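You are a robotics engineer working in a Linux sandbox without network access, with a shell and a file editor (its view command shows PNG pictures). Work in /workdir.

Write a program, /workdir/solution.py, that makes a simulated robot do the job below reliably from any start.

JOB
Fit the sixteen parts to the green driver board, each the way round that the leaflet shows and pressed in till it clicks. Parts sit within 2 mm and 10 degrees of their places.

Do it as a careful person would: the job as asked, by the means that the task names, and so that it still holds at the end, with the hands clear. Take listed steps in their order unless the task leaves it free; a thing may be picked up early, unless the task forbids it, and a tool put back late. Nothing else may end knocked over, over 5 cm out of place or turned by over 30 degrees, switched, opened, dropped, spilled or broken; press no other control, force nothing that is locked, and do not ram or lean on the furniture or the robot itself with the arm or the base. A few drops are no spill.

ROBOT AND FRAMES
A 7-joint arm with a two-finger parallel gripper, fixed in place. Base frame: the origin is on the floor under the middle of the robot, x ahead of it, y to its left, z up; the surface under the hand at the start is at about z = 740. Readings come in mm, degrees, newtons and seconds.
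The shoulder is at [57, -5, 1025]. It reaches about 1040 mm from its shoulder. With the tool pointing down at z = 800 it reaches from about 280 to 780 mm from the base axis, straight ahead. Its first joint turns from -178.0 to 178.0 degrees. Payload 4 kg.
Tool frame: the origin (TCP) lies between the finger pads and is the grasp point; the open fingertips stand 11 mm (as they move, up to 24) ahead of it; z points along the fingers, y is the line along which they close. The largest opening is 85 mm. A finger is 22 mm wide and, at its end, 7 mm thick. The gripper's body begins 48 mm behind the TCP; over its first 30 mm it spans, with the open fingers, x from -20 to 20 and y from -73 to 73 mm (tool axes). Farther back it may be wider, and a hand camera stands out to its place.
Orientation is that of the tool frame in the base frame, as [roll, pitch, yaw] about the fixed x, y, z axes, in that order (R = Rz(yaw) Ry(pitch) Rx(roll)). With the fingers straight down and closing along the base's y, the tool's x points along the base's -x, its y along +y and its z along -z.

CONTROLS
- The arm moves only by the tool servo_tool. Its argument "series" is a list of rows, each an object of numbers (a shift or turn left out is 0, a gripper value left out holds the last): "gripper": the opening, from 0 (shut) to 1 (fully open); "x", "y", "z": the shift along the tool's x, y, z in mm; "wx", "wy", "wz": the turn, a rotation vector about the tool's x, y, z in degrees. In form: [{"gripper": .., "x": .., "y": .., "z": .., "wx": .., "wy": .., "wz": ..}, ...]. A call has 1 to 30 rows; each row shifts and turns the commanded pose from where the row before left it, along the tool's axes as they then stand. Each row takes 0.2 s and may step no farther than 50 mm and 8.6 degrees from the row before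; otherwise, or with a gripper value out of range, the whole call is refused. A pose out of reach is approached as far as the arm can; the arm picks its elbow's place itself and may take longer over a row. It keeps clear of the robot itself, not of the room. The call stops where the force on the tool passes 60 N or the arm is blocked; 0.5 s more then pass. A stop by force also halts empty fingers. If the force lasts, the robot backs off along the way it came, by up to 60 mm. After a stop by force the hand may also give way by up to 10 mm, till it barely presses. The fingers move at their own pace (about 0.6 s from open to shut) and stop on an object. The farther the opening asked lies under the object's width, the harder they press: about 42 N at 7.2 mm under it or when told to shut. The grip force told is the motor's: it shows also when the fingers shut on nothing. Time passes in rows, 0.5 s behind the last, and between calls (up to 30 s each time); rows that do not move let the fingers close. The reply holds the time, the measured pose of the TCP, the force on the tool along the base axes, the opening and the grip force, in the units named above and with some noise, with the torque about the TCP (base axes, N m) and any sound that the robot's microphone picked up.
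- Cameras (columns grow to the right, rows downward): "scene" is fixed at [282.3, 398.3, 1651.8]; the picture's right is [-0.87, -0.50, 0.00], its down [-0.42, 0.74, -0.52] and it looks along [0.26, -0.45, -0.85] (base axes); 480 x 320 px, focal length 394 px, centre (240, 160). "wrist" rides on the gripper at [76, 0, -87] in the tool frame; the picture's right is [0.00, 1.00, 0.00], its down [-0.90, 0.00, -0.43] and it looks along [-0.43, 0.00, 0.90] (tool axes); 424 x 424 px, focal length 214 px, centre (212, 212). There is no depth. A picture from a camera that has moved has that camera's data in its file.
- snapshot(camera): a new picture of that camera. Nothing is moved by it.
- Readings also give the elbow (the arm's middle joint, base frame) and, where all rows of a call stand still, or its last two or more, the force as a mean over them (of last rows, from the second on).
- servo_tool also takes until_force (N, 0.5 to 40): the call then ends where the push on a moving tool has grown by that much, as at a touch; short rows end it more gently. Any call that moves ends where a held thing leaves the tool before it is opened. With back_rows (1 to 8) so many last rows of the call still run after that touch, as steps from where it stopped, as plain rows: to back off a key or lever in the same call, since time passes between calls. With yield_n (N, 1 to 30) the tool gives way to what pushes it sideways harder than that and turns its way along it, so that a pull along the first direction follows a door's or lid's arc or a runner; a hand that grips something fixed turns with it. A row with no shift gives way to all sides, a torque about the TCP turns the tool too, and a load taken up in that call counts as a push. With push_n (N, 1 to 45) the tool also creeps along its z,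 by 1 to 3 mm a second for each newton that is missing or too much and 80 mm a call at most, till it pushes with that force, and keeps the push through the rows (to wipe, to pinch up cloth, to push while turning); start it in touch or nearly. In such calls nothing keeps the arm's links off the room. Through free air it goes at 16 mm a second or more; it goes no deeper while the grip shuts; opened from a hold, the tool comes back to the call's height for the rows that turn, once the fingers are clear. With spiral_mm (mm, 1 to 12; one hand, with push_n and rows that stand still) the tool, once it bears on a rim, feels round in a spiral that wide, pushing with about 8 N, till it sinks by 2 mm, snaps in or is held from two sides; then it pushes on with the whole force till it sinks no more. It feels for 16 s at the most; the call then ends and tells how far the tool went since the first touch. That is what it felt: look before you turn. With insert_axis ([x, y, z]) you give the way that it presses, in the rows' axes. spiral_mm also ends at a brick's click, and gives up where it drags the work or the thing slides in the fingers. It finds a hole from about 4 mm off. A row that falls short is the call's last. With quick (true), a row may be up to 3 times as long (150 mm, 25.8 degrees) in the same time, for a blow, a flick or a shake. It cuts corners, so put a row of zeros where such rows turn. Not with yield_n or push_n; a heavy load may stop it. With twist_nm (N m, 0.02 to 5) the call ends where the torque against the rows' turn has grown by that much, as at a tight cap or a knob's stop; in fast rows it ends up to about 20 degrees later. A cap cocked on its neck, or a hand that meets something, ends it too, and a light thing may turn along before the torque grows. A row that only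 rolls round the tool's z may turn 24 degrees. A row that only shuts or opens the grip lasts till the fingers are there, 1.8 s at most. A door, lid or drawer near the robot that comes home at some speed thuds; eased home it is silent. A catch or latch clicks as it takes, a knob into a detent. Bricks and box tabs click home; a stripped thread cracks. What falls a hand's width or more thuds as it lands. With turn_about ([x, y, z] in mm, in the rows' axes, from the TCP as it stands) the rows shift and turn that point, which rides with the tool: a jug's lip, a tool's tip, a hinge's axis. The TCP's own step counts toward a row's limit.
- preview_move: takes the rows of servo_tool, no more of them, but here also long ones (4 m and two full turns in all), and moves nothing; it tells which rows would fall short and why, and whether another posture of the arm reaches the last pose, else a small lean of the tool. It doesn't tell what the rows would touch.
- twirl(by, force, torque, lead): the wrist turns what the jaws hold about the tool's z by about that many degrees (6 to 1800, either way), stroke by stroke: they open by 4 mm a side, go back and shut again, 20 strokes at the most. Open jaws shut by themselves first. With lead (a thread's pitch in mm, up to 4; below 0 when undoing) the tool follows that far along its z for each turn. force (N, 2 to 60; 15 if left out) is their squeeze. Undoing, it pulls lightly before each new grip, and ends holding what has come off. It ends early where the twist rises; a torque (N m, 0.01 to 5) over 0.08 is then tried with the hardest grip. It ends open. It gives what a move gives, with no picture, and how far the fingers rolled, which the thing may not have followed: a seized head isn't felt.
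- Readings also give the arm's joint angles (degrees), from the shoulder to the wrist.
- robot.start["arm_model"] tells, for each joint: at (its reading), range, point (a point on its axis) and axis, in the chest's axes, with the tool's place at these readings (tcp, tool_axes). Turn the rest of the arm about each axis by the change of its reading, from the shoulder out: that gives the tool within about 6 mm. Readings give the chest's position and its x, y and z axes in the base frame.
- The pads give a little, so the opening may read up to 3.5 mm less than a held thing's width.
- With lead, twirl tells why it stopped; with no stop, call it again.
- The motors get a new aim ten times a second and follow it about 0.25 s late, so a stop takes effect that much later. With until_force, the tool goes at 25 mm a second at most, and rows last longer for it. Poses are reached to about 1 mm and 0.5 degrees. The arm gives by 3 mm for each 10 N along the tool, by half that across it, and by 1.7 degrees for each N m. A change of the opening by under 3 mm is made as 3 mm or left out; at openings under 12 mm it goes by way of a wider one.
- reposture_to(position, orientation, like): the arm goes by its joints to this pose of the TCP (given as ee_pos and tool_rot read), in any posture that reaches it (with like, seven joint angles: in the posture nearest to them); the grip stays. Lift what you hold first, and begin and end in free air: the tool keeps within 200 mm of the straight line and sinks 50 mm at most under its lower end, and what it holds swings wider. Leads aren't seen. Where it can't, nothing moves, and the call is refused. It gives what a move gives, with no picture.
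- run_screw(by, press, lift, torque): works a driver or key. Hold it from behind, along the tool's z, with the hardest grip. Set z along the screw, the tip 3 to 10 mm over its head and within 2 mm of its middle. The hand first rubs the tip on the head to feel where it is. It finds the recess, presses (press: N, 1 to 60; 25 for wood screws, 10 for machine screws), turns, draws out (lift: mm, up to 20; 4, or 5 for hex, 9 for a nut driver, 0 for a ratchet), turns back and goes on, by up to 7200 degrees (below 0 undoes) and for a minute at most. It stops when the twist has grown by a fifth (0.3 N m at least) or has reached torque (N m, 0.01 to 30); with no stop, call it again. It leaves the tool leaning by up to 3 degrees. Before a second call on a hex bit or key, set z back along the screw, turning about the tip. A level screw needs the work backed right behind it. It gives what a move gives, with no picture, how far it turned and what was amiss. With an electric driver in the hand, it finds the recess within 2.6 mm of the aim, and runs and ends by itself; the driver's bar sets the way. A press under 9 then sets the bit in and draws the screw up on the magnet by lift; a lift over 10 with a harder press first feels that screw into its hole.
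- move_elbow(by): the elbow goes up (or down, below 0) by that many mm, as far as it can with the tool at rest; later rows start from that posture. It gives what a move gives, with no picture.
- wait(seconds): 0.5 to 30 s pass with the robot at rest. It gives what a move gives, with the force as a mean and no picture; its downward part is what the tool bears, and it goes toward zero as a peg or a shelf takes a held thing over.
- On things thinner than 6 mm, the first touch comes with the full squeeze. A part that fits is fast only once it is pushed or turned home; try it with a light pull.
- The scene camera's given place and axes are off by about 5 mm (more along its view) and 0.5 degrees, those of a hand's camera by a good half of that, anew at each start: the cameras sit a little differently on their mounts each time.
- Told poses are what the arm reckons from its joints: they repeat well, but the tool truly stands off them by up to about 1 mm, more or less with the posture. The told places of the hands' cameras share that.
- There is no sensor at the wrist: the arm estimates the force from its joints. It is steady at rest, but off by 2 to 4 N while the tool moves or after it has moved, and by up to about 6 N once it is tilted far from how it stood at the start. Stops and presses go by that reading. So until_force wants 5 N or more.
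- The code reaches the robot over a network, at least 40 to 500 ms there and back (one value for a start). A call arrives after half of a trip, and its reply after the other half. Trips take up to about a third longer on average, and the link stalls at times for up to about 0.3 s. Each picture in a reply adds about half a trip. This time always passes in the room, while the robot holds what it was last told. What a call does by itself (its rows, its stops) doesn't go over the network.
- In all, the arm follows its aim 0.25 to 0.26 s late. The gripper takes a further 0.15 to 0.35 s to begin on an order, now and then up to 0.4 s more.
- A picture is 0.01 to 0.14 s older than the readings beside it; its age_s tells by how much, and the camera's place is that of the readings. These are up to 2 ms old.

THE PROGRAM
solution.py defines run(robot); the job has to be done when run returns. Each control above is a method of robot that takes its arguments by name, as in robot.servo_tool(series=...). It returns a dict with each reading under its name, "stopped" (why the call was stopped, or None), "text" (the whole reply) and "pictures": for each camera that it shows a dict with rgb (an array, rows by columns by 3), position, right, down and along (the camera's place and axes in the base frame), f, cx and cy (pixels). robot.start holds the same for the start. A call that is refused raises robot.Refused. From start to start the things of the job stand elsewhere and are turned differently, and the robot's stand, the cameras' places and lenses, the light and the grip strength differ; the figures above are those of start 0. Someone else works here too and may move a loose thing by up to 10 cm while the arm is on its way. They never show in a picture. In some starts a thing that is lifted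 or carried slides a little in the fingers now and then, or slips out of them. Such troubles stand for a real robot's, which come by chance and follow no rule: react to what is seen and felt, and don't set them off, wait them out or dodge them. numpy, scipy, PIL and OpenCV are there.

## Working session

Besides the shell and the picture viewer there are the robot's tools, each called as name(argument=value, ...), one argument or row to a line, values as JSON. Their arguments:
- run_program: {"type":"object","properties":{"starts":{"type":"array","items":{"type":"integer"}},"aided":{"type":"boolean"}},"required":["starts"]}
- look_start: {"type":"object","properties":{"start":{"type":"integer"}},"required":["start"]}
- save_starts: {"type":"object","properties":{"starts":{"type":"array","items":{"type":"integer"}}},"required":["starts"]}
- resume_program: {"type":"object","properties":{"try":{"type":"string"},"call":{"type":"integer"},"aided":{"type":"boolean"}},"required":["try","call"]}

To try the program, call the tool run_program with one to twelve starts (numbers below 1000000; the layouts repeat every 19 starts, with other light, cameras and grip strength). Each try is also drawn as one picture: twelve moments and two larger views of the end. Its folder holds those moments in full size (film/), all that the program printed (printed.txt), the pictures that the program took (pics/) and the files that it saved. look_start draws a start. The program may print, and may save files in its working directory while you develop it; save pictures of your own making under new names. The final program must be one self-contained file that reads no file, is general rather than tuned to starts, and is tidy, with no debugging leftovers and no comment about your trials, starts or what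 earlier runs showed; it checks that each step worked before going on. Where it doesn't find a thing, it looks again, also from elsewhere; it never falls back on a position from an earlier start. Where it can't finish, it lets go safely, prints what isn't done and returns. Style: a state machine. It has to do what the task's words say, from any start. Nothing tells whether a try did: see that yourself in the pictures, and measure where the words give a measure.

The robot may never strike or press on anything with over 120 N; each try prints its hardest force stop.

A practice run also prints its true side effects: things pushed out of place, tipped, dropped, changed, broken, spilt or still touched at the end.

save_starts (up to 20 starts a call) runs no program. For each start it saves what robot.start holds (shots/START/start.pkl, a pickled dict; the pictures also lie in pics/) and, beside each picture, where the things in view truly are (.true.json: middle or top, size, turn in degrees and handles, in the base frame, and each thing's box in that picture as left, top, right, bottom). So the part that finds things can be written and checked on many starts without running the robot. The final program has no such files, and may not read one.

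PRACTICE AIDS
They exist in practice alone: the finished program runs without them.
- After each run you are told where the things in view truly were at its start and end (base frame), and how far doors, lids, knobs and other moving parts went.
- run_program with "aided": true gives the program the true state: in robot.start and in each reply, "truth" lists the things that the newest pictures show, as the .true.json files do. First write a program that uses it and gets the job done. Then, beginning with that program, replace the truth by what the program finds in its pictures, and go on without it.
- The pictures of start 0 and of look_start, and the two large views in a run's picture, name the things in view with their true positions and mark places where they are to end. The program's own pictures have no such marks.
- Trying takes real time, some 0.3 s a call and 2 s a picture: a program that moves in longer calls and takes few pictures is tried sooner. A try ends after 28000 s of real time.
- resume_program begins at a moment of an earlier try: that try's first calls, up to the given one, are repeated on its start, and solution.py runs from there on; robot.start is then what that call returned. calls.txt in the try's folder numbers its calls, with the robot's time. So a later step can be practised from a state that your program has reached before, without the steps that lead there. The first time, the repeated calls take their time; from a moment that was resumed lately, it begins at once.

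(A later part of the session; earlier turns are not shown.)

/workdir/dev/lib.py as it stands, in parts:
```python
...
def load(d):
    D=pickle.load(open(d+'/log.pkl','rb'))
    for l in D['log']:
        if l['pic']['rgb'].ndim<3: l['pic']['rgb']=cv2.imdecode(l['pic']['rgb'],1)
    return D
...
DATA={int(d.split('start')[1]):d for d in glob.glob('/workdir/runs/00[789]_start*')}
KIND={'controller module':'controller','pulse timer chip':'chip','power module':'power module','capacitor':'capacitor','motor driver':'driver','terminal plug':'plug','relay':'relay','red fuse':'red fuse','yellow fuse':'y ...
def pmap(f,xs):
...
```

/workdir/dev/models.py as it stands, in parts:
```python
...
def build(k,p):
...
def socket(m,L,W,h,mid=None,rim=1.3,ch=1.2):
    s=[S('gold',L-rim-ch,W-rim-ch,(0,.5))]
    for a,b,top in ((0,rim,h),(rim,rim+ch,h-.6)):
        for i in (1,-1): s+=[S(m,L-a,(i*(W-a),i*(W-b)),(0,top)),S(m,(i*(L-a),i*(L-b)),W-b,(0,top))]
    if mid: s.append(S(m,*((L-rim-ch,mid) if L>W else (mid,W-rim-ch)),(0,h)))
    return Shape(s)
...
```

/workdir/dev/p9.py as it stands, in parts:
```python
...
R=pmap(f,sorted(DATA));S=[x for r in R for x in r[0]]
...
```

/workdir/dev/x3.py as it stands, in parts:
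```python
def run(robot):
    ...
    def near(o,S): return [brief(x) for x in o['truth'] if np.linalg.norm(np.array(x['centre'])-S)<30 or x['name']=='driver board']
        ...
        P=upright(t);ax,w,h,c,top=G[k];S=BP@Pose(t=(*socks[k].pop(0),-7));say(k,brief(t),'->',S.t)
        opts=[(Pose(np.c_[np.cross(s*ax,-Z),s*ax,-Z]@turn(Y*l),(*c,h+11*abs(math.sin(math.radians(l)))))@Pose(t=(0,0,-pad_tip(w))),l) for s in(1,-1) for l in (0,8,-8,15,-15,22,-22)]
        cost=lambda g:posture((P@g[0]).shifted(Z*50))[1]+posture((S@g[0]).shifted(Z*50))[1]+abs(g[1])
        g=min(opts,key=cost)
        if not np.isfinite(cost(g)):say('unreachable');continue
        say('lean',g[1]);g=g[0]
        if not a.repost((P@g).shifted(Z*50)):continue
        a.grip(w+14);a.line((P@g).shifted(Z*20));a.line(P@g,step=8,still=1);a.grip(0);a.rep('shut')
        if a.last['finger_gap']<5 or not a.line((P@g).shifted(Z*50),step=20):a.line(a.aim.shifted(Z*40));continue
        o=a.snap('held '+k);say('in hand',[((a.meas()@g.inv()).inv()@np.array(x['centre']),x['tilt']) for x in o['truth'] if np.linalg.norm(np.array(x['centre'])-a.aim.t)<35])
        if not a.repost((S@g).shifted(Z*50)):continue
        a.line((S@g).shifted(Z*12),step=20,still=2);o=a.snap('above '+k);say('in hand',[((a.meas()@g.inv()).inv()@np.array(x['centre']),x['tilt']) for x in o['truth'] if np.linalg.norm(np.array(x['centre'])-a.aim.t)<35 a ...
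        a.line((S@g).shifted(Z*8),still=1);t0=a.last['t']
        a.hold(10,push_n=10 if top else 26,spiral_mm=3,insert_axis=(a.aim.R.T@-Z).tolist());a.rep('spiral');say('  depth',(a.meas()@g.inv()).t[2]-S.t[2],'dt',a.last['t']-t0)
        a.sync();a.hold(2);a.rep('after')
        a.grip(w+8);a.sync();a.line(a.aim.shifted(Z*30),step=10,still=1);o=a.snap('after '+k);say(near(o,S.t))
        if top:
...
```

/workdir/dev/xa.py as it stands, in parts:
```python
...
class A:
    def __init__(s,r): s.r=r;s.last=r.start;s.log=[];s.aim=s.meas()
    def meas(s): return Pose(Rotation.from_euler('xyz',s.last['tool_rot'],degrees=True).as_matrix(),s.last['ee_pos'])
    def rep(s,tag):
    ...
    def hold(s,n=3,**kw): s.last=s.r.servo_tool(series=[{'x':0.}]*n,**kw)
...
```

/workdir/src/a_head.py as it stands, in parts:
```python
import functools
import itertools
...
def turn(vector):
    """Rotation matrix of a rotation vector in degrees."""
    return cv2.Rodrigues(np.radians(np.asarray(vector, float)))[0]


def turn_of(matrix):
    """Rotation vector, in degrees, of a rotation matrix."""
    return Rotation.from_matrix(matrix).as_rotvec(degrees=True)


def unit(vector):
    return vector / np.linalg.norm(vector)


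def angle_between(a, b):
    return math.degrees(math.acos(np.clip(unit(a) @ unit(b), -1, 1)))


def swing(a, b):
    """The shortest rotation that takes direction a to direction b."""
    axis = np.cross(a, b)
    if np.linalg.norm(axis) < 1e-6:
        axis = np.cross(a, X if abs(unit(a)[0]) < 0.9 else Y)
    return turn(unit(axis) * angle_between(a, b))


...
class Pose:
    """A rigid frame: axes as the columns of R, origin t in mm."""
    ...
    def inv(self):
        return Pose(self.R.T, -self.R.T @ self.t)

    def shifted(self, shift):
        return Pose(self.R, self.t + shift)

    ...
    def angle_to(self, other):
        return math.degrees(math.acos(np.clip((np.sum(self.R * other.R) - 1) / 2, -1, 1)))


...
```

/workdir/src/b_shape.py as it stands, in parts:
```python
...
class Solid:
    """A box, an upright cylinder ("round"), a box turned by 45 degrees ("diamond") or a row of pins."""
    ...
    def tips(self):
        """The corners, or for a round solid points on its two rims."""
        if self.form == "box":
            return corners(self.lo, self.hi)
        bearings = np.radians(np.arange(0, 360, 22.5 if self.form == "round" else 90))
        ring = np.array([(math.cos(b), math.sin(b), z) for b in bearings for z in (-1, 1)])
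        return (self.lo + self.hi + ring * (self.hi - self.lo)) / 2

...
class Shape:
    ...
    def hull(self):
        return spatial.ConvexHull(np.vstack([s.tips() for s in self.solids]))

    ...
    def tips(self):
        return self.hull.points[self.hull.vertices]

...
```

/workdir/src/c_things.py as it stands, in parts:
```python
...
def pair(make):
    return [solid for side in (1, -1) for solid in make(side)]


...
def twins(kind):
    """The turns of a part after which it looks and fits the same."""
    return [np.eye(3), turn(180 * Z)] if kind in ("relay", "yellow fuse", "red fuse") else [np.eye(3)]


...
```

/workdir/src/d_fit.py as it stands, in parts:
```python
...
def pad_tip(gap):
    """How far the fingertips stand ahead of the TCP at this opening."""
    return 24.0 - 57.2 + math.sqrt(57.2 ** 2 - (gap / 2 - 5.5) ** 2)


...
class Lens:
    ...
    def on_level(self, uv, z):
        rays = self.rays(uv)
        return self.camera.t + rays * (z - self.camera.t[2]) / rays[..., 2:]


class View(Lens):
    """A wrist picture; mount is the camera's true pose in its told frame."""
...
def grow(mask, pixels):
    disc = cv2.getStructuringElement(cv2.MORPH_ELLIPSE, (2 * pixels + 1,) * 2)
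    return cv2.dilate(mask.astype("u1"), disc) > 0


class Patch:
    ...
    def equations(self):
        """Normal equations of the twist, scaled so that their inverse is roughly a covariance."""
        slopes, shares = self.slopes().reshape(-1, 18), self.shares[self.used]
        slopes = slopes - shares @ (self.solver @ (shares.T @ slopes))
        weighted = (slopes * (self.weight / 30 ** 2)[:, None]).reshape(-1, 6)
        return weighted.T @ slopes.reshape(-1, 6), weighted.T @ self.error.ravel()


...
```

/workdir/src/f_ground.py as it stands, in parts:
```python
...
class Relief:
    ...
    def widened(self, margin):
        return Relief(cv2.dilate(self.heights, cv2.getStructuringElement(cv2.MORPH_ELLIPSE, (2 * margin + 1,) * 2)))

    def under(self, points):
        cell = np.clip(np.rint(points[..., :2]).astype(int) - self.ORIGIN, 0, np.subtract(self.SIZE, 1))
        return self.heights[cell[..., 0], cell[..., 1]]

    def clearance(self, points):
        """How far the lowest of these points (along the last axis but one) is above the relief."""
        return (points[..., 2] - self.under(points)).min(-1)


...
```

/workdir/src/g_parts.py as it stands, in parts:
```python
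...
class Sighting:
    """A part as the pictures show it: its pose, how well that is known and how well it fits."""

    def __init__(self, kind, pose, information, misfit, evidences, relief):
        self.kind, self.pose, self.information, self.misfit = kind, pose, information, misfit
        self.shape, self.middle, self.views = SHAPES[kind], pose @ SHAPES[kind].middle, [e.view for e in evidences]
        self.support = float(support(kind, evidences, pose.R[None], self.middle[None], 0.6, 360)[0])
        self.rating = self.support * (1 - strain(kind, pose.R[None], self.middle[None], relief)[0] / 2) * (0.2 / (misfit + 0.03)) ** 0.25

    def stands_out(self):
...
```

View /workdir/pics/b.png

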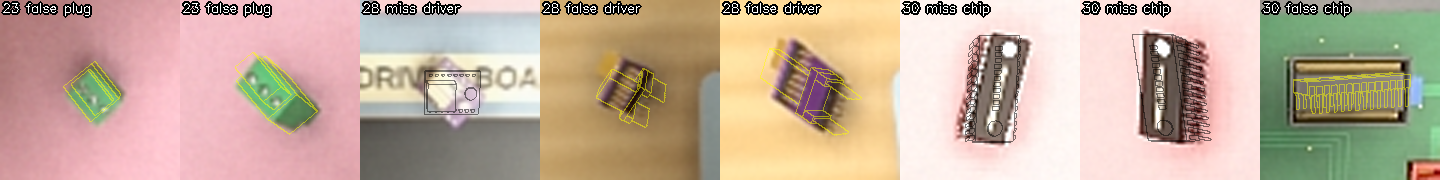

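```bash
cd /workdir
cat > src/h_arm.py <<'E'


# --------------------------------------------------------------------------- the arm's reach and the room it needs

UPPER_ARM, FOREARM, HAND = 421.0, 314.4, 309.5
SHOULDER = np.array([60.0, 0.0, 1025.0])
LIMITS = np.array([175, 126, 175, 145, 175, 117, 175.0])


def signed_angle(a, b, axis):
    return np.degrees(np.arctan2((np.cross(a, b) * axis).sum(-1), (a * b).sum(-1)))


def postures(axes, origins):
    """For tool poses: the joint angles with the elbow up, and how awkward they are (inf if out of reach)."""
    hand = axes[:, :, 2]
    line = origins - HAND * hand - SHOULDER
    span = np.linalg.norm(line, axis=1, keepdims=True)
    line = line / span
    up = (Z - line * line[:, 2:]) / np.sqrt(1.0001 - line[:, 2:] ** 2)
    along = np.clip((UPPER_ARM ** 2 - FOREARM ** 2 + span ** 2) / (2 * span), -UPPER_ARM + 0.1, UPPER_ARM - 0.1)
    upper = line * along + up * np.sqrt(UPPER_ARM ** 2 - along ** 2)
    upper, fore, span = upper / UPPER_ARM, (line * span - upper) / FOREARM, span[:, 0]
    wrist_axis = np.cross(fore, hand)

    def bend(a, b):
        return np.degrees(np.arccos(np.clip((a * b).sum(1), -1, 1)))

    joints = np.c_[np.degrees(np.arctan2(line[:, 1], line[:, 0])), bend(upper, Z), 0 * span, bend(upper, fore),
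                   signed_angle(np.cross(upper, fore), wrist_axis, -fore), bend(fore, hand),
                   signed_angle(wrist_axis, -axes[:, :, 1], -hand)]
    room = LIMITS - np.abs(joints)
    cost = ((np.maximum(22 - room, 0) / 12) ** 2).sum(1) + (joints[:, 4] / 110) ** 4
    cost += (np.maximum(30 - joints[:, 5], 0) / 10) ** 2 + (np.maximum(span - 685, 0) / 25) ** 2
    return joints, np.where((room.min(1) > 5) & (span > 300) & (span < 722) & (joints[:, 5] > 12), cost, np.inf)


def pointing_down(yaw, lean=(0, 0, 0)):
    """Tool axes: the fingers down and the camera on the side of yaw, then turned by the level rotation vector lean."""
    return turn(lean) @ turn(yaw * Z) @ np.diag([1.0, -1.0, -1.0])


def yaw_and_lean(axes):
    lean = swing(-Z, axes[:, 2])
    side = lean.T @ axes[:, 0]
    return math.degrees(math.atan2(side[1], side[0])), turn_of(lean)


def leaning(angle, bearing):
    """The lean that points the fingers towards this bearing."""
    return angle * (turn(bearing * Z) @ -Y)


def bearing_of(point):
    return math.degrees(math.atan2(point[1], point[0] - SHOULDER[0]))


def lattice(solids, step):
    """Points on the surfaces of boxes."""
    points = []
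    for solid in solids:
        grid = np.stack(np.meshgrid(*(np.linspace(a, b, 1 + math.ceil((b - a) / step)) for a, b in zip(solid.lo, solid.hi))), -1).reshape(-1, 3)
        grid = grid[((grid == solid.lo) | (grid == solid.hi)).any(1)]
        if solid.form == "round":
            grid[:, :2] *= (np.abs(grid[:, :2]).max(1) / np.maximum(np.linalg.norm(grid[:, :2], axis=1), 1))[:, None]
        points.append(grid)
    return np.vstack(points).astype("f4")


@functools.cache
def hand_points(gap, slack, sparse=False):
    """Points on the fingers, as they open from this gap by slack on each side, and on the rest of the hand."""
    inner, outer, tip = gap / 2, gap / 2 + slack, pad_tip(gap)
    fingers = pair(lambda s: [Solid("grey", 11, (s * inner, s * (outer + 7.6)), (tip - 27, tip)),
                              Solid("black", 7.5, (s * (outer + 7.6), s * (outer + 14.5)), (tip - 27, tip - 7))])
    rest = [*pair(lambda s: [Solid("black", 11, (s * inner, s * (outer + 17)), (-18, tip - 27))]),
            Solid("black", 20, min(outer + 34, 73), (-48, -18)), Solid("black", 20, 73, (-95, -48)),
            Solid("black", (-55, -20), 18, (-122, -85)), Solid("black", (20, 98), 22, (-117, -85)), Solid("black", (30, 81), 45, (-168, -145))]
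    wrist = [Solid("black", 38, 38, (-145, -90), "round"), Solid("white", 47, 47, (-355, -145), "round")]
    if sparse:
        return lattice(fingers, 999), np.vstack([lattice(rest, 999), *(solid.tips()[::3] for solid in wrist)]).astype("f4")
    return lattice(fingers, 3.2), np.vstack([lattice(rest, 9.5), lattice(wrist, 19)])


class Obstacles:
    """The relief, widened a little for the fingers and more for the rest of the hand."""

    def __init__(self, relief):
        self.exact, self.fine, self.coarse = relief, relief.widened(1), relief.widened(5)

    @staticmethod
    def room(relief, points, axes, origins):
        """For each pose, how far these points stay above the relief."""
        axes, origins, step = axes.astype("f4"), origins.astype("f4"), 1 + 150000 // len(points)
        return np.concatenate([np.zeros(0)] + [relief.clearance(points @ axes[i:i + step].transpose(0, 2, 1) + origins[i:i + step, None])
                                               for i in range(0, len(axes), step)])


def route(start, goal, points, obstacles, margin):
    """Tool poses that lead from start to goal with the points a margin above the obstacles; None if none are found."""
    (yaw, lean), (last_yaw, last_lean) = yaw_and_lean(start.R), yaw_and_lean(goal.R)
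    ends = np.array([[bearing_of(p.t), math.hypot(*(p.t - SHOULDER)[:2]), p.t[2]] for p in (start, goal)])
    shortest, best = (last_yaw - yaw + 180) % 360 - 180, (math.inf, None)
    for spin, (inward, upright) in itertools.product((shortest, shortest - math.copysign(360, shortest)), ((0, 0), (60, 0), (60, 1), (150, 1), (-80, 1))):
        count = 1 + int(max(abs(spin) / 7, np.linalg.norm(last_lean - lean) / 7, np.linalg.norm(goal.t - start.t) / 25, 8 * (inward != 0)))
        cost = count / 10 + abs(inward) / 30 + upright
        if cost > best[0]:
            continue
        share = np.linspace(0, 1, count + 1)
        bulge = np.sin(math.pi * share)
        axes = np.array([pointing_down(yaw + s * spin, (lean + s * (last_lean - lean)) * (1 - upright * b)) for s, b in zip(share, bulge)])
        bearing, radius, z = (ends[0] + share[:, None] * (ends[1] - ends[0]) - np.outer(bulge, inward * Y)).T
        origins = np.c_[SHOULDER[0] + radius * np.cos(np.radians(bearing)), radius * np.sin(np.radians(bearing)), z]
        lift = np.maximum(margin - obstacles.room(obstacles.coarse, points, axes, origins), 0)
        needed = ndimage.maximum_filter1d(np.where(lift > 0, z + lift, 0), 3)
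        origins[:, 2] = np.maximum(z, np.minimum(np.maximum.accumulate(needed), np.maximum.accumulate(needed[::-1])[::-1]))
        joints, awkward = postures(axes, origins)
        if np.isfinite(awkward[1:]).all() and np.abs(np.diff(joints, axis=0)).max() < 60:
            cost += awkward[1:].mean() + lift.max() / 40
            best = min(best, (cost, [Pose(R, t) for R, t in zip(axes, origins)] + [goal]), key=lambda option: option[0])
    return best[1]


# --------------------------------------------------------------------------- moving the arm

GAPS = ((0, 5.9, 10.1, 16.8, 26.1, 37.8, 50.7, 67.9, 84.6), (0, 0.06, 0.12, 0.2, 0.3, 0.45, 0.6, 0.8, 1))
OPEN = GAPS[0][-1]
TOUCH = 6.0


class Arm:
    """The robot's controls, with the commanded pose (aim) and the latest readings."""

    def __init__(self, robot):
        self.robot, self.reply = robot, robot.start
        self.aim, self.mount, self.clicks = self.measured(), Pose(), 0

    @property
    def gap(self):
        return self.reply["finger_gap"]

    def measured(self):
        return Pose(Rotation.from_euler("xyz", self.reply["tool_rot"], degrees=True).as_matrix(), self.reply["ee_pos"])

    def servo(self, rows, **options):
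        self.reply = self.robot.servo_tool(series=rows, **options)
        self.clicks += "snap" in str(self.reply.get("heard"))
        return not self.reply["stopped"]

    def follow(self, poses, step=40, rest=1, gap=None, **options):
        """Moves through the poses in rows of at most step mm. Tells whether the last one was reached."""
        rows, aims, aim = [], [], self.aim
        for pose in poses:
            shift, spin = pose.t - aim.t, turn_of(aim.R.T @ pose.R)
            count = math.ceil(max(np.linalg.norm(shift) / step, np.linalg.norm(spin) / 8) - 1e-3)
            for _ in range(count):
                rows.append(dict(zip(("x", "y", "z", "wx", "wy", "wz"), np.r_[aim.R.T @ shift / count, spin / count].tolist())))
                aim = Pose(aim.R @ turn(spin / count), aim.t + shift / count)
                aims.append(aim)
        rows, aims = rows + [{"x": 0.0} for _ in range(rest)], aims + [aim] * rest
        if gap is not None and rows:
            rows[0]["gripper"] = float(np.interp(gap, *GAPS))
        for first in range(0, len(rows), 30):
            if not self.servo(rows[first:first + 30], **options):
                self.aim = self.measured()
                return False
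            self.aim = aims[first:first + 30][-1]
        if np.linalg.norm(self.measured().t - self.aim.t) > 8 or self.measured().angle_to(self.aim) > 4:
            self.servo([{"x": 0.0}] * 4)
            if np.linalg.norm(self.measured().t - self.aim.t) > 5 or self.measured().angle_to(self.aim) > 3:
                self.aim = self.measured()
                return False
        return True

    def shift(self, shift, step=15, **options):
        return self.follow([self.aim.shifted(shift)], step, **options)

    def travel(self, goal, obstacles, load=None, gap=None, margin=14):
        """Goes to a pose over the obstacles, with the points of a held part (in the tool frame) as load."""
        points = np.vstack([*hand_points(round(max(self.gap, gap or 0) / 4) * 4, 2), *([] if load is None else [load])]).astype("f4")
        for _ in range(2):
            poses = route(self.aim, goal, points, obstacles, margin)
            if poses and (poses[0].t[2] < self.aim.t[2] + 6 or self.follow(poses[:1], 25, rest=0)) and self.follow(poses, rest=2, gap=gap):
                return True
            if load is not None and self.gap < 2.5:
                return False
            self.reposture(goal, points, obstacles)
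        return False

    def reposture(self, goal, points, obstacles):
        """Rises well clear of everything and takes, by the joints, the usual posture above the goal."""
        stops = []
        for pose in (self.aim, goal):
            inward = SHOULDER[:2] + unit((pose.t - SHOULDER)[:2]) * np.clip(np.linalg.norm((pose.t - SHOULDER)[:2]), 420, 560)
            stops.append(Pose(pose.R, (*inward, max(pose.t[2], BOARD_TOP + 110 - (points @ pose.R[2]).min()))))
        self.shift(np.clip(25 - obstacles.coarse.clearance(self.aim @ points), 0, 70) * Z)
        self.follow(stops[:1])
        yaw, lean = yaw_and_lean(goal.R)
        for axes in (pointing_down(yaw, lean / 2), pointing_down(bearing_of(goal.t))):
            joints, awkward = postures(axes[None], stops[1].t[None])
            if np.isfinite(awkward[0]):
                with contextlib.suppress(self.robot.Refused):
                    angles = Rotation.from_matrix(axes).as_euler("xyz", degrees=True)
                    self.reply = self.robot.reposture_to(position=stops[1].t.tolist(), orientation=angles.tolist(), like=joints[0].tolist())
                    self.aim = self.measured()
                    return

    def open(self, gap):
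        self.servo([{"gripper": float(np.interp(gap, *GAPS))}])

    def push(self, direction, force, rows=12, **options):
        """Presses along a direction with this force. Tells whether something clicked."""
        clicks = self.clicks
        self.servo([{"x": 0.0}] * rows, push_n=force, insert_axis=(self.aim.R.T @ direction).tolist(), **options)
        self.aim = self.measured()
        return self.clicks > clicks

    def look(self):
        """A wrist picture, taken when the arm has come to rest."""
        for _ in range(3):
            before, self.reply = self.measured(), self.robot.snapshot(camera="wrist")
            view = View(self.reply["pictures"]["wrist"], self.gap, self.mount)
            if np.linalg.norm(view.tool.t - before.t) < 1.0:
                break
        return view
E
sed -i 's/^import functools/import collections\nimport contextlib\nimport functools/' src/a_head.py
python3 - <<'E'
import sys;sys.path.insert(0,'dev')
from lib import *
print([len(x) for x in hand_points(18,5)],[len(x) for x in hand_points(18,5,True)])
D=pickle.load(open('runs/012_start0/log.pkl','rb'));print(D['log'][0].keys())
E
head -30 runs/013_start0/x.txt; ls runs/013_start0 runs/013_start0/pics | head -20; head -20 runs/013_start0/calls.txt; python3 -c "
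import pickle,glob
f=glob.glob('/workdir/shots/*/start.pkl')
print(len(f));d=pickle.load(open(f[0],'rb'));print(d.keys());print(d['text'])"
```

```text
[800, 1594] [32, 78]
dict_keys(['tag', 'pic', 'gap', 'truth'])
ctrl ('controlle', [762.0, -160.0, 756.0], -137.0, 0, [749.0, 763.0]) -> [ 434.6 -174.8  766. ]
lean 8
  shut t17.3 [ 758.8 -163.4  778.3] off [ 0.  -0.4 -0.4] 0.3 F [-0.9 -0.9 -0.6] gap 18.3 41.8  
in hand [(array([-1.3,  0.2,  4.7]), 2)]
in hand [(array([-1.5,  0.5,  5.3]), 2)]
  spiral t43.1 [ 433.3 -172.8  795.4] off [-3.  -0.9 -8.3] 2.9 F [-1.5 -0.7  0.9] gap 18.3 41.6 stopped in row 10: it sank and bears again, or is held from two sides; the commanded pose is now the measured one {'the tool went since the first touch': [-2.1, -1.4, -2.5], 'stopped in row 10': 'it sank and bears again, or is held from two sides; the commanded pose is now the measured one'}
  depth -0.3570581989127959 dt 10.0
  after t44.4 [ 433.3 -172.8  795.4] off [0. 0. 0.] 0.0 F [-1.2 -0.7  0.6] gap 18.3 41.7  
[('driver bo', [514.0, -128.0, 761.0], 59.0, 0, [749.0, 773.0]), ('controlle', [434.0, -177.0, 777.0], 59.0, 2, [769.0, 785.0])]
  press 12 [-3.5  0.6 12.1] depth -4.099999999999909 None None
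  press 17 [-3.8  0.1 17.5] depth -5.5 None None
  press 22 [-6.   1.  23.5] depth -6.699999999999932 snap None
  up40 t63.0 [ 435.  -174.5  825.5] off [ 0.3  0.6 -9.1] 0.5 F [-1.5  0.6 -1. ] gap 0.0 30.5  
[('driver bo', [514.0, -128.0, 761.0], 59.0, 0, [749.0, 773.0]), ('controlle', [434.0, -176.0, 774.0], 59.0, 1, [766.0, 781.0])]
chip ('pulse tim', [693.0, 250.0, 760.0], -136.0, 0, [755.0, 765.0]) -> [ 463.4 -126.8  766. ]
lean 0
  shut t80.2 [692.9 249.7 783.3] off [-0.1 -0.3 -0.2] 0.2 F [-0.2 -1.1  0.2] gap 16.8 41.7  
in hand [(array([-0.4, -0.3,  6.3]), 2)]
in hand [(array([-0.9, -0.6,  7.2]), 2)]
  spiral t102.8 [ 460.4 -127.4  794.7] off [-3.  -0.6 -7.8] 2.6 F [-0.2 -1.7  1.9] gap 16.8 41.9 stopped in row 10: it sank and bears again, or is held from two sides; the commanded pose is now the measured one {'the tool went since the first touch': [-2.0, -0.9, -0.4], 'stopped in row 10': 'it sank and bears again, or is held from two sides; the commanded pose is now the measured one'}
  depth 0.2489016505417112 dt 9.299999999999997
  after t104.2 [ 460.4 -127.4  794.7] off [0. 0. 0.] 0.0 F [-0.2 -1.8  2.3] gap 16.8 41.7  
[('driver bo', [514.0, -128.0, 761.0], 59.0, 0, [749.0, 773.0]), ('pulse tim', [462.0, -129.0, 779.0], 59.0, 8, [772.0, 787.0])]
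  press 12 [-3.9 -0.1 11.9] depth 0.8999999999999773 None None
  press 17 [-5.   0.3 16.4] depth 0.39999999999997726 None None
  press 22 [-4.8  3.5 21.3] depth -0.20000000000004547 None None
  press 27 [-6.   2.6 27.2] depth -4.0 snap None
  up40 t125.9 [ 462.9 -126.4  824.3] off [ -0.9  -0.8 -12.2] 0.4 F [-0.1 -0.4 -1.3] gap 0.0 33.7  
[('driver bo', [515.0, -128.0, 761.0], 59.0, 0, [749.0, 773.0]), ('pulse tim', [463.0, -128.0, 771.0], 58.0, 1, [766.0, 777.0])]
power ('power mod', [694.0, -102.0, 759.0], -63.0, 0, [749.0, 769.0]) -> [494.3 -77.1 766. ]
runs/013_start0:
calls.txt
film
film.png
log.pkl
pics
printed.txt
solution.py
x.txt

runs/013_start0/pics:
000_scene.json
000_scene.png
000_wrist.json
000_wrist.png
009_wrist.json
009_wrist.png
013_wrist.json
013_wrist.png
020_wrist.json
1 10.8 s reposture_to
2 12.8 s servo_tool
3 14.1 s servo_tool
4 15.8 s servo_tool
5 17.3 s servo_tool
6 18.9 s servo_tool
7 19.3 s snapshot
8 29.3 s reposture_to
9 31.0 s servo_tool
10 31.5 s snapshot
11 33.1 s servo_tool
12 43.1 s servo_tool
13 44.4 s servo_tool
14 46.0 s servo_tool
15 47.7 s servo_tool
16 48.1 s snapshot
17 49.5 s servo_tool
18 51.0 s servo_tool
19 52.3 s servo_tool
20 55.2 s servo_tool
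19
dict_keys(['stopped', 'text', 't', 'ee_pos', 'tool_rot', 'force', 'moment', 'finger_gap', 'grasp_force', 'joint angles', 'elbow', 'chest position', 'chest axes', 'pictures', 'arm_model'])
t: 0.0
ee_pos: [472.5, -268.5, 1010.3]
tool_rot: [-180.0, 0.0, -180.0]
force: [0.0, 0.0, 0.0]
moment: [0.0, 0.0, 0.0]
finger_gap: 85.1
grasp_force: 0.1
joint angles: [-14.4, 28.1, 30.6, 79.2, -14.3, 76.5, -134.7]
elbow: [253.0, -56.0, 1395.2]
chest position: [0.1, 0.0, 1024.8]
chest axes: [[1.0, 0.0, 0.0], [0.0, 1.0, 0.0], [0.0, 0.0, 1.0]]
```

```bash
cd /workdir && grep -h -A4 "^chip" runs/01[123]_start*/x.txt | cut -c1-170; grep -h -E "STOP|left the" runs/01[123]_start*/x.txt | cut -c1-330 | sort -u -k12 | head -12; grep -n "chip" dev/x2.py dev/x1.py | cut -c1-250; python3 - <<'E'
import sys;sys.path.insert(0,'dev')
from lib import *
import collections
st=collections.defaultdict(list)
for s in DATA:
    for t in load(DATA[s])['truth']:
        if t['tilt']>35: st[t['name']].append((t['tilt'],round(t['foot_top_z'][1]-t['foot_top_z'][0])))
for k,v in st.items(): print(k,sorted(v))
E
```

```text
chip ('pulse tim', [693.0, 250.0, 760.0], -136.0, 0, [755.0, 765.0]) -> [ 463.4 -126.8  767. ]
lean 0
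  down t68.4 [693.2 250.4 785.9] off [0.2 0.4 0.2] 0.3 F [-0.6  0.   0.4] M [16. 13. -5.] gap 28.5 0.1  
  shut t70.1 [693.6 250.2 786.9] off [0.6 0.2 1.2] 0.2 F [-1.2 -1.   1.9] M [34. -7.  0.] gap 14.0 41.7  {'mean force': [-1.0, -0.67, 1.47]}
  lift t71.7 [692.2 249.8 845.1] off [-0.8 -0.2 -0.6] 0.1 F [ 0.4 -1.3 -1.1] M [30. 22. 16.] gap 14.0 42.2  
--
chip ('pulse tim', [693.0, 250.0, 760.0], -136.0, 0, [755.0, 765.0]) -> [ 463.4 -126.8  766. ]
lean 0
  shut t77.2 [693.3 250.1 783.4] off [ 0.3  0.1 -0.1] 0.2 F [ 0.1 -1.1  2.1] gap 16.8 41.1  
in hand [(array([-0.2, -0. ,  5.8]), 2)]
in hand [(array([0.3, 0.3, 6. ]), 0)]
--
chip ('pulse tim', [798.0, 392.0, 754.0], 56.0, 0, [749.0, 759.0]) -> [547.  113.7 766. ]
unreachable
power ('power mod', [714.0, -23.0, 765.0], 88.0, 0, [755.0, 775.0]) -> [536.9 170.9 766. ]
lean 0
  shut t65.5 [713.6 -22.8 783.5] off [-0.4  0.2  0.2] 0.2 F [1.5 1.3 1.9] gap 21.2 37.6  
--
chip ('pulse tim', [693.0, 250.0, 760.0], -136.0, 0, [755.0, 765.0]) -> [ 463.4 -126.8  766. ]
lean 0
  shut t80.2 [692.9 249.7 783.3] off [-0.1 -0.3 -0.2] 0.2 F [-0.2 -1.1  0.2] gap 16.8 41.7  
in hand [(array([-0.4, -0.3,  6.3]), 2)]
in hand [(array([-0.9, -0.6,  7.2]), 2)]
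  STOP repost t426.9 [ 762.2 -276.3  831.5] off [ 154.6 -197.6  -24.9] 70.7 F [ 0.  -0.5  0.9] gap 0.0 33.8 the held thing left the tool; the commanded pose is now the measured one 
  STOP line t207.8 [604.7 100.  813. ] off [ 0.1  0.  15. ] 0.0 F [ 0.4 -0.3  2. ] gap 0.0 30.6 stopped in row 13: the force on the tool changed by as much as was asked; the commanded pose now lies on the row's line, as far along as the tool got {'stopped in row 13': "the force on the tool changed by as much as was asked; the co
  STOP line t147.8 [611.5  59.6 813. ] off [ 0.1  0.  15. ] 0.0 F [-0.3  1.   2.4] gap 0.0 27.9 stopped in row 13: the force on the tool changed by as much as was asked; the commanded pose now lies on the row's line, as far along as the tool got {'stopped in row 13': "the force on the tool changed by as much as was asked; the co
  STOP line t210.9 [604.8 100.  813. ] off [ 0.1  0.  15. ] 0.0 F [0.4 0.4 1.4] gap 0.0 30.6 stopped in row 11: the force on the tool changed by as much as was asked; the commanded pose now lies on the row's line, as far along as the tool got {'stopped in row 11': "the force on the tool changed by as much as was asked; the comma
  STOP line t177.2 [493.2 -76.3 811.3] off [ 0.8  0.  15.5] 0.0 F [ 0.5 -0.3  3. ] gap 0.0 33.5 stopped in row 7: the force on the tool changed by as much as was asked; the commanded pose now lies on the row's line, as far along as the tool got {'stopped in row 7': "the force on the tool changed by as much as was asked; the comm
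  STOP line t96.2 [537.1 170.5 813.2] off [-0.1 -0.1 15. ] 0.0 F [-0.4 -0.7  0.7] gap 0.0 29.8 stopped in row 9: the force on the tool changed by as much as was asked; the commanded pose now lies on the row's line, as far along as the tool got {'stopped in row 9': "the force on the tool changed by as much as was asked; the comma
  STOP line t110.3 [ 463.2 -127.1  802.8] off [-0.2 -0.4 14.6] 0.0 F [-0.7 -1.8  0.9] gap 0.0 31.8 stopped in row 10: the force on the tool changed by as much as was asked; the commanded pose now lies on the row's line, as far along as the tool got {'stopped in row 10': "the force on the tool changed by as much as was asked; the
  STOP line t170.6 [549.3  59.4 813.3] off [-0.3  0.1 15. ] 0.0 F [-0.8 -0.6  3.7] gap 0.0 31.6 stopped in row 12: the force on the tool changed by as much as was asked; the commanded pose now lies on the row's line, as far along as the tool got {'stopped in row 12': "the force on the tool changed by as much as was asked; the co
  STOP line t44.7 [497.7  95.3 805.1] off [-0.1  0.  15. ] 0.0 F [-1.3 -1.7  1.5] gap 0.0 28.4 stopped in row 9: the force on the tool changed by as much as was asked; the commanded pose now lies on the row's line, as far along as the tool got {'stopped in row 9': "the force on the tool changed by as much as was asked; the comma
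  STOP line t167.5 [549.6  59.3 813.3] off [ 0.1  0.4 14.9] 0.0 F [-1.9 -1.7  3.3] gap 0.0 31.5 stopped in row 15: the force on the tool changed by as much as was asked; the commanded pose now lies on the row's line, as far along as the tool got {'stopped in row 15': "the force on the tool changed by as much as was asked; the co
  STOP line t58.0 [ 434.5 -174.9  797.7] off [-0.5  0.4 14.6] 0.0 F [0.2 0.  0.8] gap 0.0 29.0 stopped in row 8: the force on the tool changed by as much as was asked; the commanded pose now lies on the row's line, as far along as the tool got {'stopped in row 8': "the force on the tool changed by as much as was asked; the comma
  STOP line t189.6 [614.  100.4 801.4] off [ 0.8 -0.6 10.6] 0.1 F [ 1.6 -0.5 -0.1] gap 15.5 37.7 stopped in row 18: the force on the tool changed by as much as was asked; the commanded pose now lies on the row's line, as far along as the tool got {'stopped in row 18': "the force on the tool changed by as much as was asked; the c
dev/x2.py:4:    G=dict(ctrl=(Y,18.2,4.5,(0,0),11.3),chip=(Y,14,4.5,(0,0),10.5),power=(Y,20.4,4.5,(0,0),17),drv=(X,15.4,4.5,(0,0),20.5),plug=(X,15.6,9,(0,-1.1),0),relay=(Y,12.8,14,(0,0),0))
dev/x1.py:5:    G=dict(ctrl=(Y,18.2,6.7,(0,0)),chip=(Y,14,6.7,(0,0)),power=(Y,20.4,6.7,(0,0)),drv=(X,15.4,6.7,(0,0)),plug=(X,15.6,8,(0,-1.1)),relay=(Y,12.8,14,(0,0)))
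capacitor [(58, 31), (90, 16), (90, 16), (90, 16), (90, 16), (90, 16), (90, 16), (90, 16), (90, 18), (90, 19), (90, 19), (90, 19), (90, 20), (90, 20), (90, 20), (90, 22), (90, 22), (94, 18), (180, 30)]
terminal plug [(90, 13), (90, 13), (90, 13), (90, 13), (90, 13), (90, 13), (90, 16), (90, 16), (90, 16), (90, 16), (90, 16)]
motor driver [(107, 21), (107, 21), (107, 21), (107, 21), (107, 21), (107, 21), (107, 21), (107, 21), (132, 29), (132, 29)]
red fuse [(71, 14), (80, 13), (86, 7), (87, 6), (87, 6), (87, 6), (87, 6), (87, 6), (87, 6), (87, 6), (87, 6), (87, 6), (87, 6), (87, 6), (87, 6), (87, 6), (87, 6), (87, 16), (134, 17)]
pulse timer chip [(180, 10), (180, 10)]
relay [(90, 13), (90, 13), (90, 13)]
yellow fuse [(87, 6), (87, 6)]
```

```bash
cd /workdir && cat > src/i_grasp.py <<'E'


# --------------------------------------------------------------------------- choosing grasps

BARRIER = 3.0
REGRASP = 6.0
WIDE, NARROW = 5.0, 2.0

# The closing axis, the box between the two faces that the pads can bear on, and a cost.
FUSE_GRIPS = [(0, Solid("", 9.4, 2, (6.1, 19)), 0), (1, Solid("", 9.4, 2.2, (8, 19)), 1)]
GRIPS = {
    "controller": [(1, Solid("", 18.6, 9, (6, 10.1)), 0), (0, Solid("", (-23.8, 21.7), 4, (8.4, 12.5)), 3)],
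    "chip": [(1, Solid("", 16.7, 8.2, (0, 6.8)), 0), (0, Solid("", 17.8, 6.9, (6, 10.2)), 1.5)],
    "capacitor": [(1, Solid("", 0.5, 7.8, (6, 29.6)), 0)],
    "power module": [(1, Solid("", 18.6, 10.15, (6, 10.3)), 0), (0, Solid("", 21.15, 10, (8.5, 10.3)), 3)],
    "driver": [(0, Solid("", 7.55, 9.9, (6, 10.2)), 0), (1, Solid("", 7.5, 10.05, (6, 10.2)), 0.6)],
    "plug": [(0, Solid("", 7.8, (-7.35, 5.3), (6.1, 19.7)), 0), (1, Solid("", 7.8, (-7.35, 5.3), (6.1, 19.7)), 0.2),
             (2, Solid("", 6.8, 3.8, (0, 20)), 0.5)],
    "relay": [(1, Solid("", 14.2, 6.25, (6.2, 31.7)), 0), (0, Solid("", 14.2, 6.25, (6.2, 31.7)), 0.5), (2, Solid("", 11, 4, (0, 31.7)), 2)],
    "yellow fuse": FUSE_GRIPS,
    "red fuse": FUSE_GRIPS,
}
MODULE_TOPS = {"controller": (0, 0, 11.2), "chip": (0, 0, 10.3), "power module": (0, 0, 17), "driver": (0, 2.5, 20.6)}


def weight_middle(kind):
    solids = SHAPES[kind].solids
    volumes = [np.prod(s.hi - s.lo) * (1 if s.form == "box" and not s.pins else 0.6) for s in solids]
    return np.average([(s.lo + s.hi) / 2 for s in solids], 0, volumes)


@functools.cache
def stands(kind):
    """The poses in which a part stays when it is set down on the plane z = 0, each with a cost for being shaky."""
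    shape, middle, found = SHAPES[kind], weight_middle(kind), []
    if kind == "capacitor":
        downs = [(turn(roll * Z) @ X, 20) for roll in range(0, 360, 15)] + [(Z, 20)]
    else:
        downs = []
        for down in shape.hull.equations[:, :3]:
            heights = (shape.tips - middle) @ down
            feet = ((shape.tips - middle) @ swing(down, -Z).T)[heights > heights.max() - 0.25, :2]
            margin = -spatial.ConvexHull(feet, qhull_options="QJ").equations[:, 2].max()
            downs.append((down, math.degrees(math.atan2(margin, heights.max()))))
    for down, steadiness in sorted(downs, key=lambda d: -d[1]):
        if steadiness > 3 and all(angle_between(down, -pose.R[2]) > 12 for pose, _ in found):
            axes = swing(down, -Z)
            found.append((Pose(axes, [*-(axes @ middle)[:2], -(shape.tips @ axes[2]).min()]), 2 * max(12 / steadiness - 1, 0)))
    return found


class Grasps:
    """Many ways to hold one kind of part: tool axes and origins in the part's frame, widths and costs."""

    def __init__(self, kind):
        groups = []
        for (axis, faces, cost), roll in itertools.product(GRIPS[kind], range(0, 180, 15) if kind == "capacitor" else [0]):
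            size, centre, rolled = faces.hi - faces.lo, (faces.hi + faces.lo) / 2, turn(roll * Z)
            spots = np.stack(np.meshgrid(*(np.linspace(-s / 2, s / 2, 1 if i == axis else 2 + int(s / 1.5)) * (i != axis) for i, s in enumerate(size))), -1).reshape(-1, 3)
            pitch = 0.8 if np.delete(size, axis).min() < 7 and kind != "capacitor" else 2.2
            across, back = (grid.ravel() for grid in np.meshgrid(np.arange(-15, 16, 3.0), np.arange(-8, 14, pitch)))
            for angle, side in itertools.product(np.arange(0, 360, 7.5), (0, 180)):
                axes = np.roll(np.eye(3), 1 - axis, 1) @ turn(angle * Y) @ turn(side * Z)
                inset = np.minimum(11 - np.abs(spots @ axes[:, 0] + across[:, None]), back[:, None] - spots @ axes[:, 2])
                bearing = np.clip(inset - 0.5, 1e-6, 1)
                bearing /= bearing.sum(1, keepdims=True)
                contact, depth = bearing @ spots, inset.max(1)
                spread = np.sqrt(np.maximum(bearing @ (spots ** 2).sum(1) - (contact ** 2).sum(1), 0))
                costs = cost + 5 / (spread + 1) + 4 / np.clip(depth, 1, 8) + 0.12 * np.linalg.norm(np.delete(contact + centre, axis, 1)[:, :-1], axis=1)
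                costs += 0.04 * np.linalg.norm(contact + centre - weight_middle(kind), axis=1)
                origins = centre - np.outer(across, axes[:, 0]) - np.outer(pad_tip(size[axis]) - back, axes[:, 2])
                good = (depth > 2.2) & (costs < costs.min() + 3)
                groups.append((np.tile(rolled @ axes, (good.sum(), 1, 1)), origins[good] @ rolled.T, np.full(good.sum(), size[axis].round(1)),
                               costs[good], np.full(good.sum(), len(groups))))
        self.axes, self.origins, self.widths, self.costs, self.families = (np.concatenate(column) for column in zip(*groups))
        self.on_level = np.array([self.handling(pose, None, WIDE) for pose, _ in stands(kind)], "f4")

    def handling(self, pose, obstacles, slack, chosen=slice(None), **options):
        return handling(pose.R @ self.axes[chosen], pose @ self.origins[chosen], self.widths[chosen], obstacles, slack, **options)


grasps_of = functools.cache(Grasps)


def handling(axes, origins, widths, obstacles, slack, thorough=True, lift=40):
    """The costs of tool poses at which the fingers open or shut; inf where the hand has no room or cannot reach.

    Without obstacles the ground is the plane z = 0, anywhere within reach.
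    """
    tilt, slope = np.degrees(np.arccos(np.clip(-axes[:, 2, 2], -1, 1))), np.degrees(np.arcsin(np.minimum(np.abs(axes[:, 2, 1]), 1)))
    costs = np.where((tilt < 63) & (slope < 46), (tilt / 36) ** 2 + (slope / 24) ** 2, np.inf)
    if obstacles:
        live = np.isfinite(costs)
        costs[live] += 0.5 * np.maximum(*(postures(axes[live], origins[live] + height * Z)[1] for height in (0, lift)))
    passes = (True, False) if obstacles and thorough else (True,)
    for width, sparse in itertools.product(np.unique(widths), passes):
        live = np.nonzero(np.isfinite(costs) & (widths == width))[0]
        fingers, rest = hand_points(width, slack, sparse)
        if obstacles:
            gap, room, elbow_room = (obstacles.room(relief, points, axes[live], origins[live]) for relief, points in (
                (obstacles.fine, fingers), (obstacles.coarse, rest), (obstacles.coarse, hand_points(width, slack, True)[0])))
        else:
            gap, room = ((axes[live, 2] @ points.T).min(1) + origins[live, 2] for points in (fingers, rest))
            elbow_room = gap
        costs[live[(gap < 0) | (room < 5)]] = np.inf
        if sparse == passes[-1]:
            costs[live] += 0.35 * np.maximum(2.2 - gap, 0) ** 2 + (np.maximum(16 - room, 0) / 8) ** 2 + 0.25 * np.clip(-elbow_room, 0, 3)
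    return costs


def entry_pose(socket, twin):
    """The pose on the board down to which the fingers bring a part."""
    return Pose(twin, socket.mouth.t - Z * (BARRIER if socket.kind in MODULE_TOPS else 6))


class Plan:
    """What each grasp still costs until the part is in the socket, setting it down to change the grasp where that helps."""

    def __init__(self, socket, board, obstacles):
        self.socket, self.kind, self.board, self.grasps = socket, socket.kind, board, grasps_of(socket.kind)
        grasps, shaky = self.grasps, np.array([cost for _, cost in stands(self.kind)])
        self.after = finish = np.min([grasps.handling(board @ entry_pose(socket, twin), obstacles, NARROW, lift=30) for twin in twins(self.kind)], 0)
        for _ in range(3):
            self.from_stand = REGRASP + shaky + (grasps.on_level + (grasps.costs + self.after)).min(1)
            self.after = np.minimum(finish, (grasps.on_level + self.from_stand[:, None]).min(0))

    def first_grasp(self, pose, obstacles, doubt):
        """The best grasp on a part at this pose, as (cost, tool pose in the part's frame, width, slack), or None."""
        grasps, options = self.grasps, []
        prospect = grasps.costs + self.after + doubt * RANDOM.random(grasps.families.max() + 1)[grasps.families]
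        for slack, extra in ((WIDE, 0), (NARROW + 0.5, 1.5)):
            costs = prospect + extra + grasps.handling(pose, obstacles, slack, thorough=False)
            for chosen in np.array_split(np.argsort(costs)[:np.isfinite(costs).sum()], 12):
                if len(chosen) and (not options or costs[chosen[0]] < min(option[0] for option in options)):
                    exact = prospect[chosen] + extra + grasps.handling(pose, obstacles, slack, chosen)
                    best = chosen[exact.argmin()]
                    options.append((exact.min(), Pose(grasps.axes[best], grasps.origins[best]), grasps.widths[best], slack))
        return min((option for option in options if np.isfinite(option[0])), key=lambda option: option[0], default=None)

    def entry(self, hold, width, obstacles):
        """The cost and the twin with which a part that sits at hold in the tool goes into the socket."""
        tools = [self.board @ entry_pose(self.socket, twin) @ hold.inv() for twin in twins(self.kind)]
        costs = handling(np.array([t.R for t in tools]), np.array([t.t + 1.5 * Z for t in tools]), np.full(len(tools), width), obstacles, NARROW, lift=25)
        return costs.min(), twins(self.kind)[costs.argmin()]

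    def staging(self, hold, width, spots, obstacles, doubt):
        """The cost and the pose at which to set down a held part for a better grasp."""
        grasps, tool, options = self.grasps, hold.inv(), [(math.inf, None)]
        poses = [pose for pose, _ in stands(self.kind)]
        costs = self.from_stand + doubt * RANDOM.random(len(poses)) + handling(
            np.array([p.R @ tool.R for p in poses]), np.array([p @ tool.t + 1.5 * Z for p in poses]), np.full(len(poses), width), None, WIDE)
        for stand in np.argsort(costs)[:min(3, np.isfinite(costs).sum())]:
            places = [Pose(turn(yaw * Z), spot) @ poses[stand] for spot in spots for yaw in range(0, 360, 15)]
            axes, origins = np.array([p.R for p in places]), np.array([p.t for p in places])
            total = handling(axes @ tool.R, origins + axes @ tool.t + 1.5 * Z, np.full(len(places), width), obstacles, WIDE)
            prospect = grasps.on_level[stand] + grasps.costs + self.after
            order = np.argsort(prospect)[:np.isfinite(prospect).sum()]
            nexts = order[np.sort(np.unique(grasps.families[order], return_index=True)[1])[:10]]
            total += np.min([grasps.costs[g] + self.after[g] + handling(axes @ grasps.axes[g], origins + axes @ grasps.origins[g], np.full(
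                len(places), grasps.widths[g]), obstacles, WIDE, thorough=False) for g in nexts], 0)
            total += REGRASP + stands(self.kind)[stand][1] + np.repeat(np.linspace(0, 0.6, len(spots)), 24) + doubt * RANDOM.random(len(places))
            options.append((total.min(), places[total.argmin()]))
        return min(options, key=lambda option: option[0])


def free_spots(ground, obstacles, near, count=8):
    """Level places with room around them and in easy reach, the best first."""
    heights = obstacles.exact.under(FIELD).astype("f4")
    disc = cv2.getStructuringElement(cv2.MORPH_ELLIPSE, (17, 17))
    around = cv2.dilate(heights, cv2.getStructuringElement(cv2.MORPH_ELLIPSE, (45, 45))) - heights
    level = (cv2.dilate(heights, disc) - cv2.erode(heights, disc) < 1) & (heights < FOAM + 1) & ~grow(~ground.open, 18)
    costs = np.abs(np.linalg.norm(FIELD - SHOULDER[:2], axis=2) - 490) / 50 + np.linalg.norm(FIELD - near[:2], axis=2) / 250 + np.minimum(around, 35) / 20
    costs, spots = np.where(level, costs, np.inf), []
    while len(spots) < count and np.isfinite(costs.min()):
        cell = np.unravel_index(costs.argmin(), costs.shape)
        spots.append(np.array([*FIELD[cell], heights[cell]]))
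        costs[np.linalg.norm(FIELD - FIELD[cell], axis=2) < 60] = np.inf
    return spots
E
cat > dev/q1.py <<'E'
from lib import *
for k in SHAPES:
    if k=='red fuse':continue
    t=time.process_time();g=grasps_of(k)
    print(k,len(g.costs),'%.1fs'%(time.process_time()-t),'com',weight_middle(k),[(np.round(-p.R[2],2).tolist(),round(c,1)) for p,c in stands(k)][:9] if k!='capacitor' else '')
E
python3 dev/q1.py
```

```text
controller 36308 0.1s com [-1.84 -0.    8.77] [([-0.0, -0.0, -1.0], 0), ([0.06, -0.0, 1.0], 0), ([-0.0, 1.0, -0.05], 0.1), ([-0.0, -1.0, -0.05], 0.1)]
chip 40784 0.1s com [-0.05  0.    7.85] [([-0.0, -0.0, -1.0], 0), ([0.01, 0.05, 1.0], 0), ([-1.0, -0.0, -0.0], 2.0), ([1.0, -0.0, -0.0], 2.1), ([-0.0, 1.0, -0.0], 2.5), ([-0.0, -1.0, -0.0], 2.5)]
capacitor 78768 0.4s com [ 0.68  0.   18.14] 
power module 38376 0.1s com [ 1.41  0.   11.06] [([-0.0, -0.0, -1.0], 0), ([-0.0, -0.0, 1.0], 0), ([-0.99, -0.0, 0.11], 0.0), ([0.99, -0.0, 0.16], 0.2), ([0.0, -0.87, 0.49], 0.7), ([0.0, 0.87, 0.49], 0.7), ([0.89, -0.0, -0.46], 0.8), ([-0.89, -0.0, -0.46], 3.7)]
driver 38030 0.1s com [ 0.    2.15 11.79] [([-0.0, -0.0, -1.0], 0), ([0.96, -0.0, 0.27], 0), ([-0.96, -0.0, 0.27], 0), ([-0.0, 1.0, 0.07], 0), ([0.0, -0.71, 0.7], 0), ([0.0, -0.0, 1.0], 0)]
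plug 23750 0.1s com [ 0.   -0.87 11.09] [([-0.0, 1.0, -0.0], 0), ([1.0, -0.0, -0.0], 0), ([-1.0, -0.0, -0.0], 0), ([-0.0, -1.0, -0.0], 0), ([0.0, 0.08, 1.0], 0), ([-0.0, -0.0, -1.0], 0)]
relay 27648 0.1s com [ 0.    0.   18.81] [([-0.0, 1.0, -0.0], 0), ([-0.0, -1.0, -0.0], 0), ([0.0, -0.0, 1.0], 0), ([1.0, -0.0, -0.0], 0), ([-1.0, -0.0, -0.0], 0), ([-0.0, -0.0, -1.0], 0)]
yellow fuse 26172 0.1s com [ 0.    0.   12.38] [([-0.0, -1.0, -0.06], 0), ([-0.0, 1.0, -0.06], 0), ([0.0, -0.0, 1.0], 0), ([-1.0, -0.0, -0.0], 0), ([1.0, -0.0, -0.0], 0)]
```

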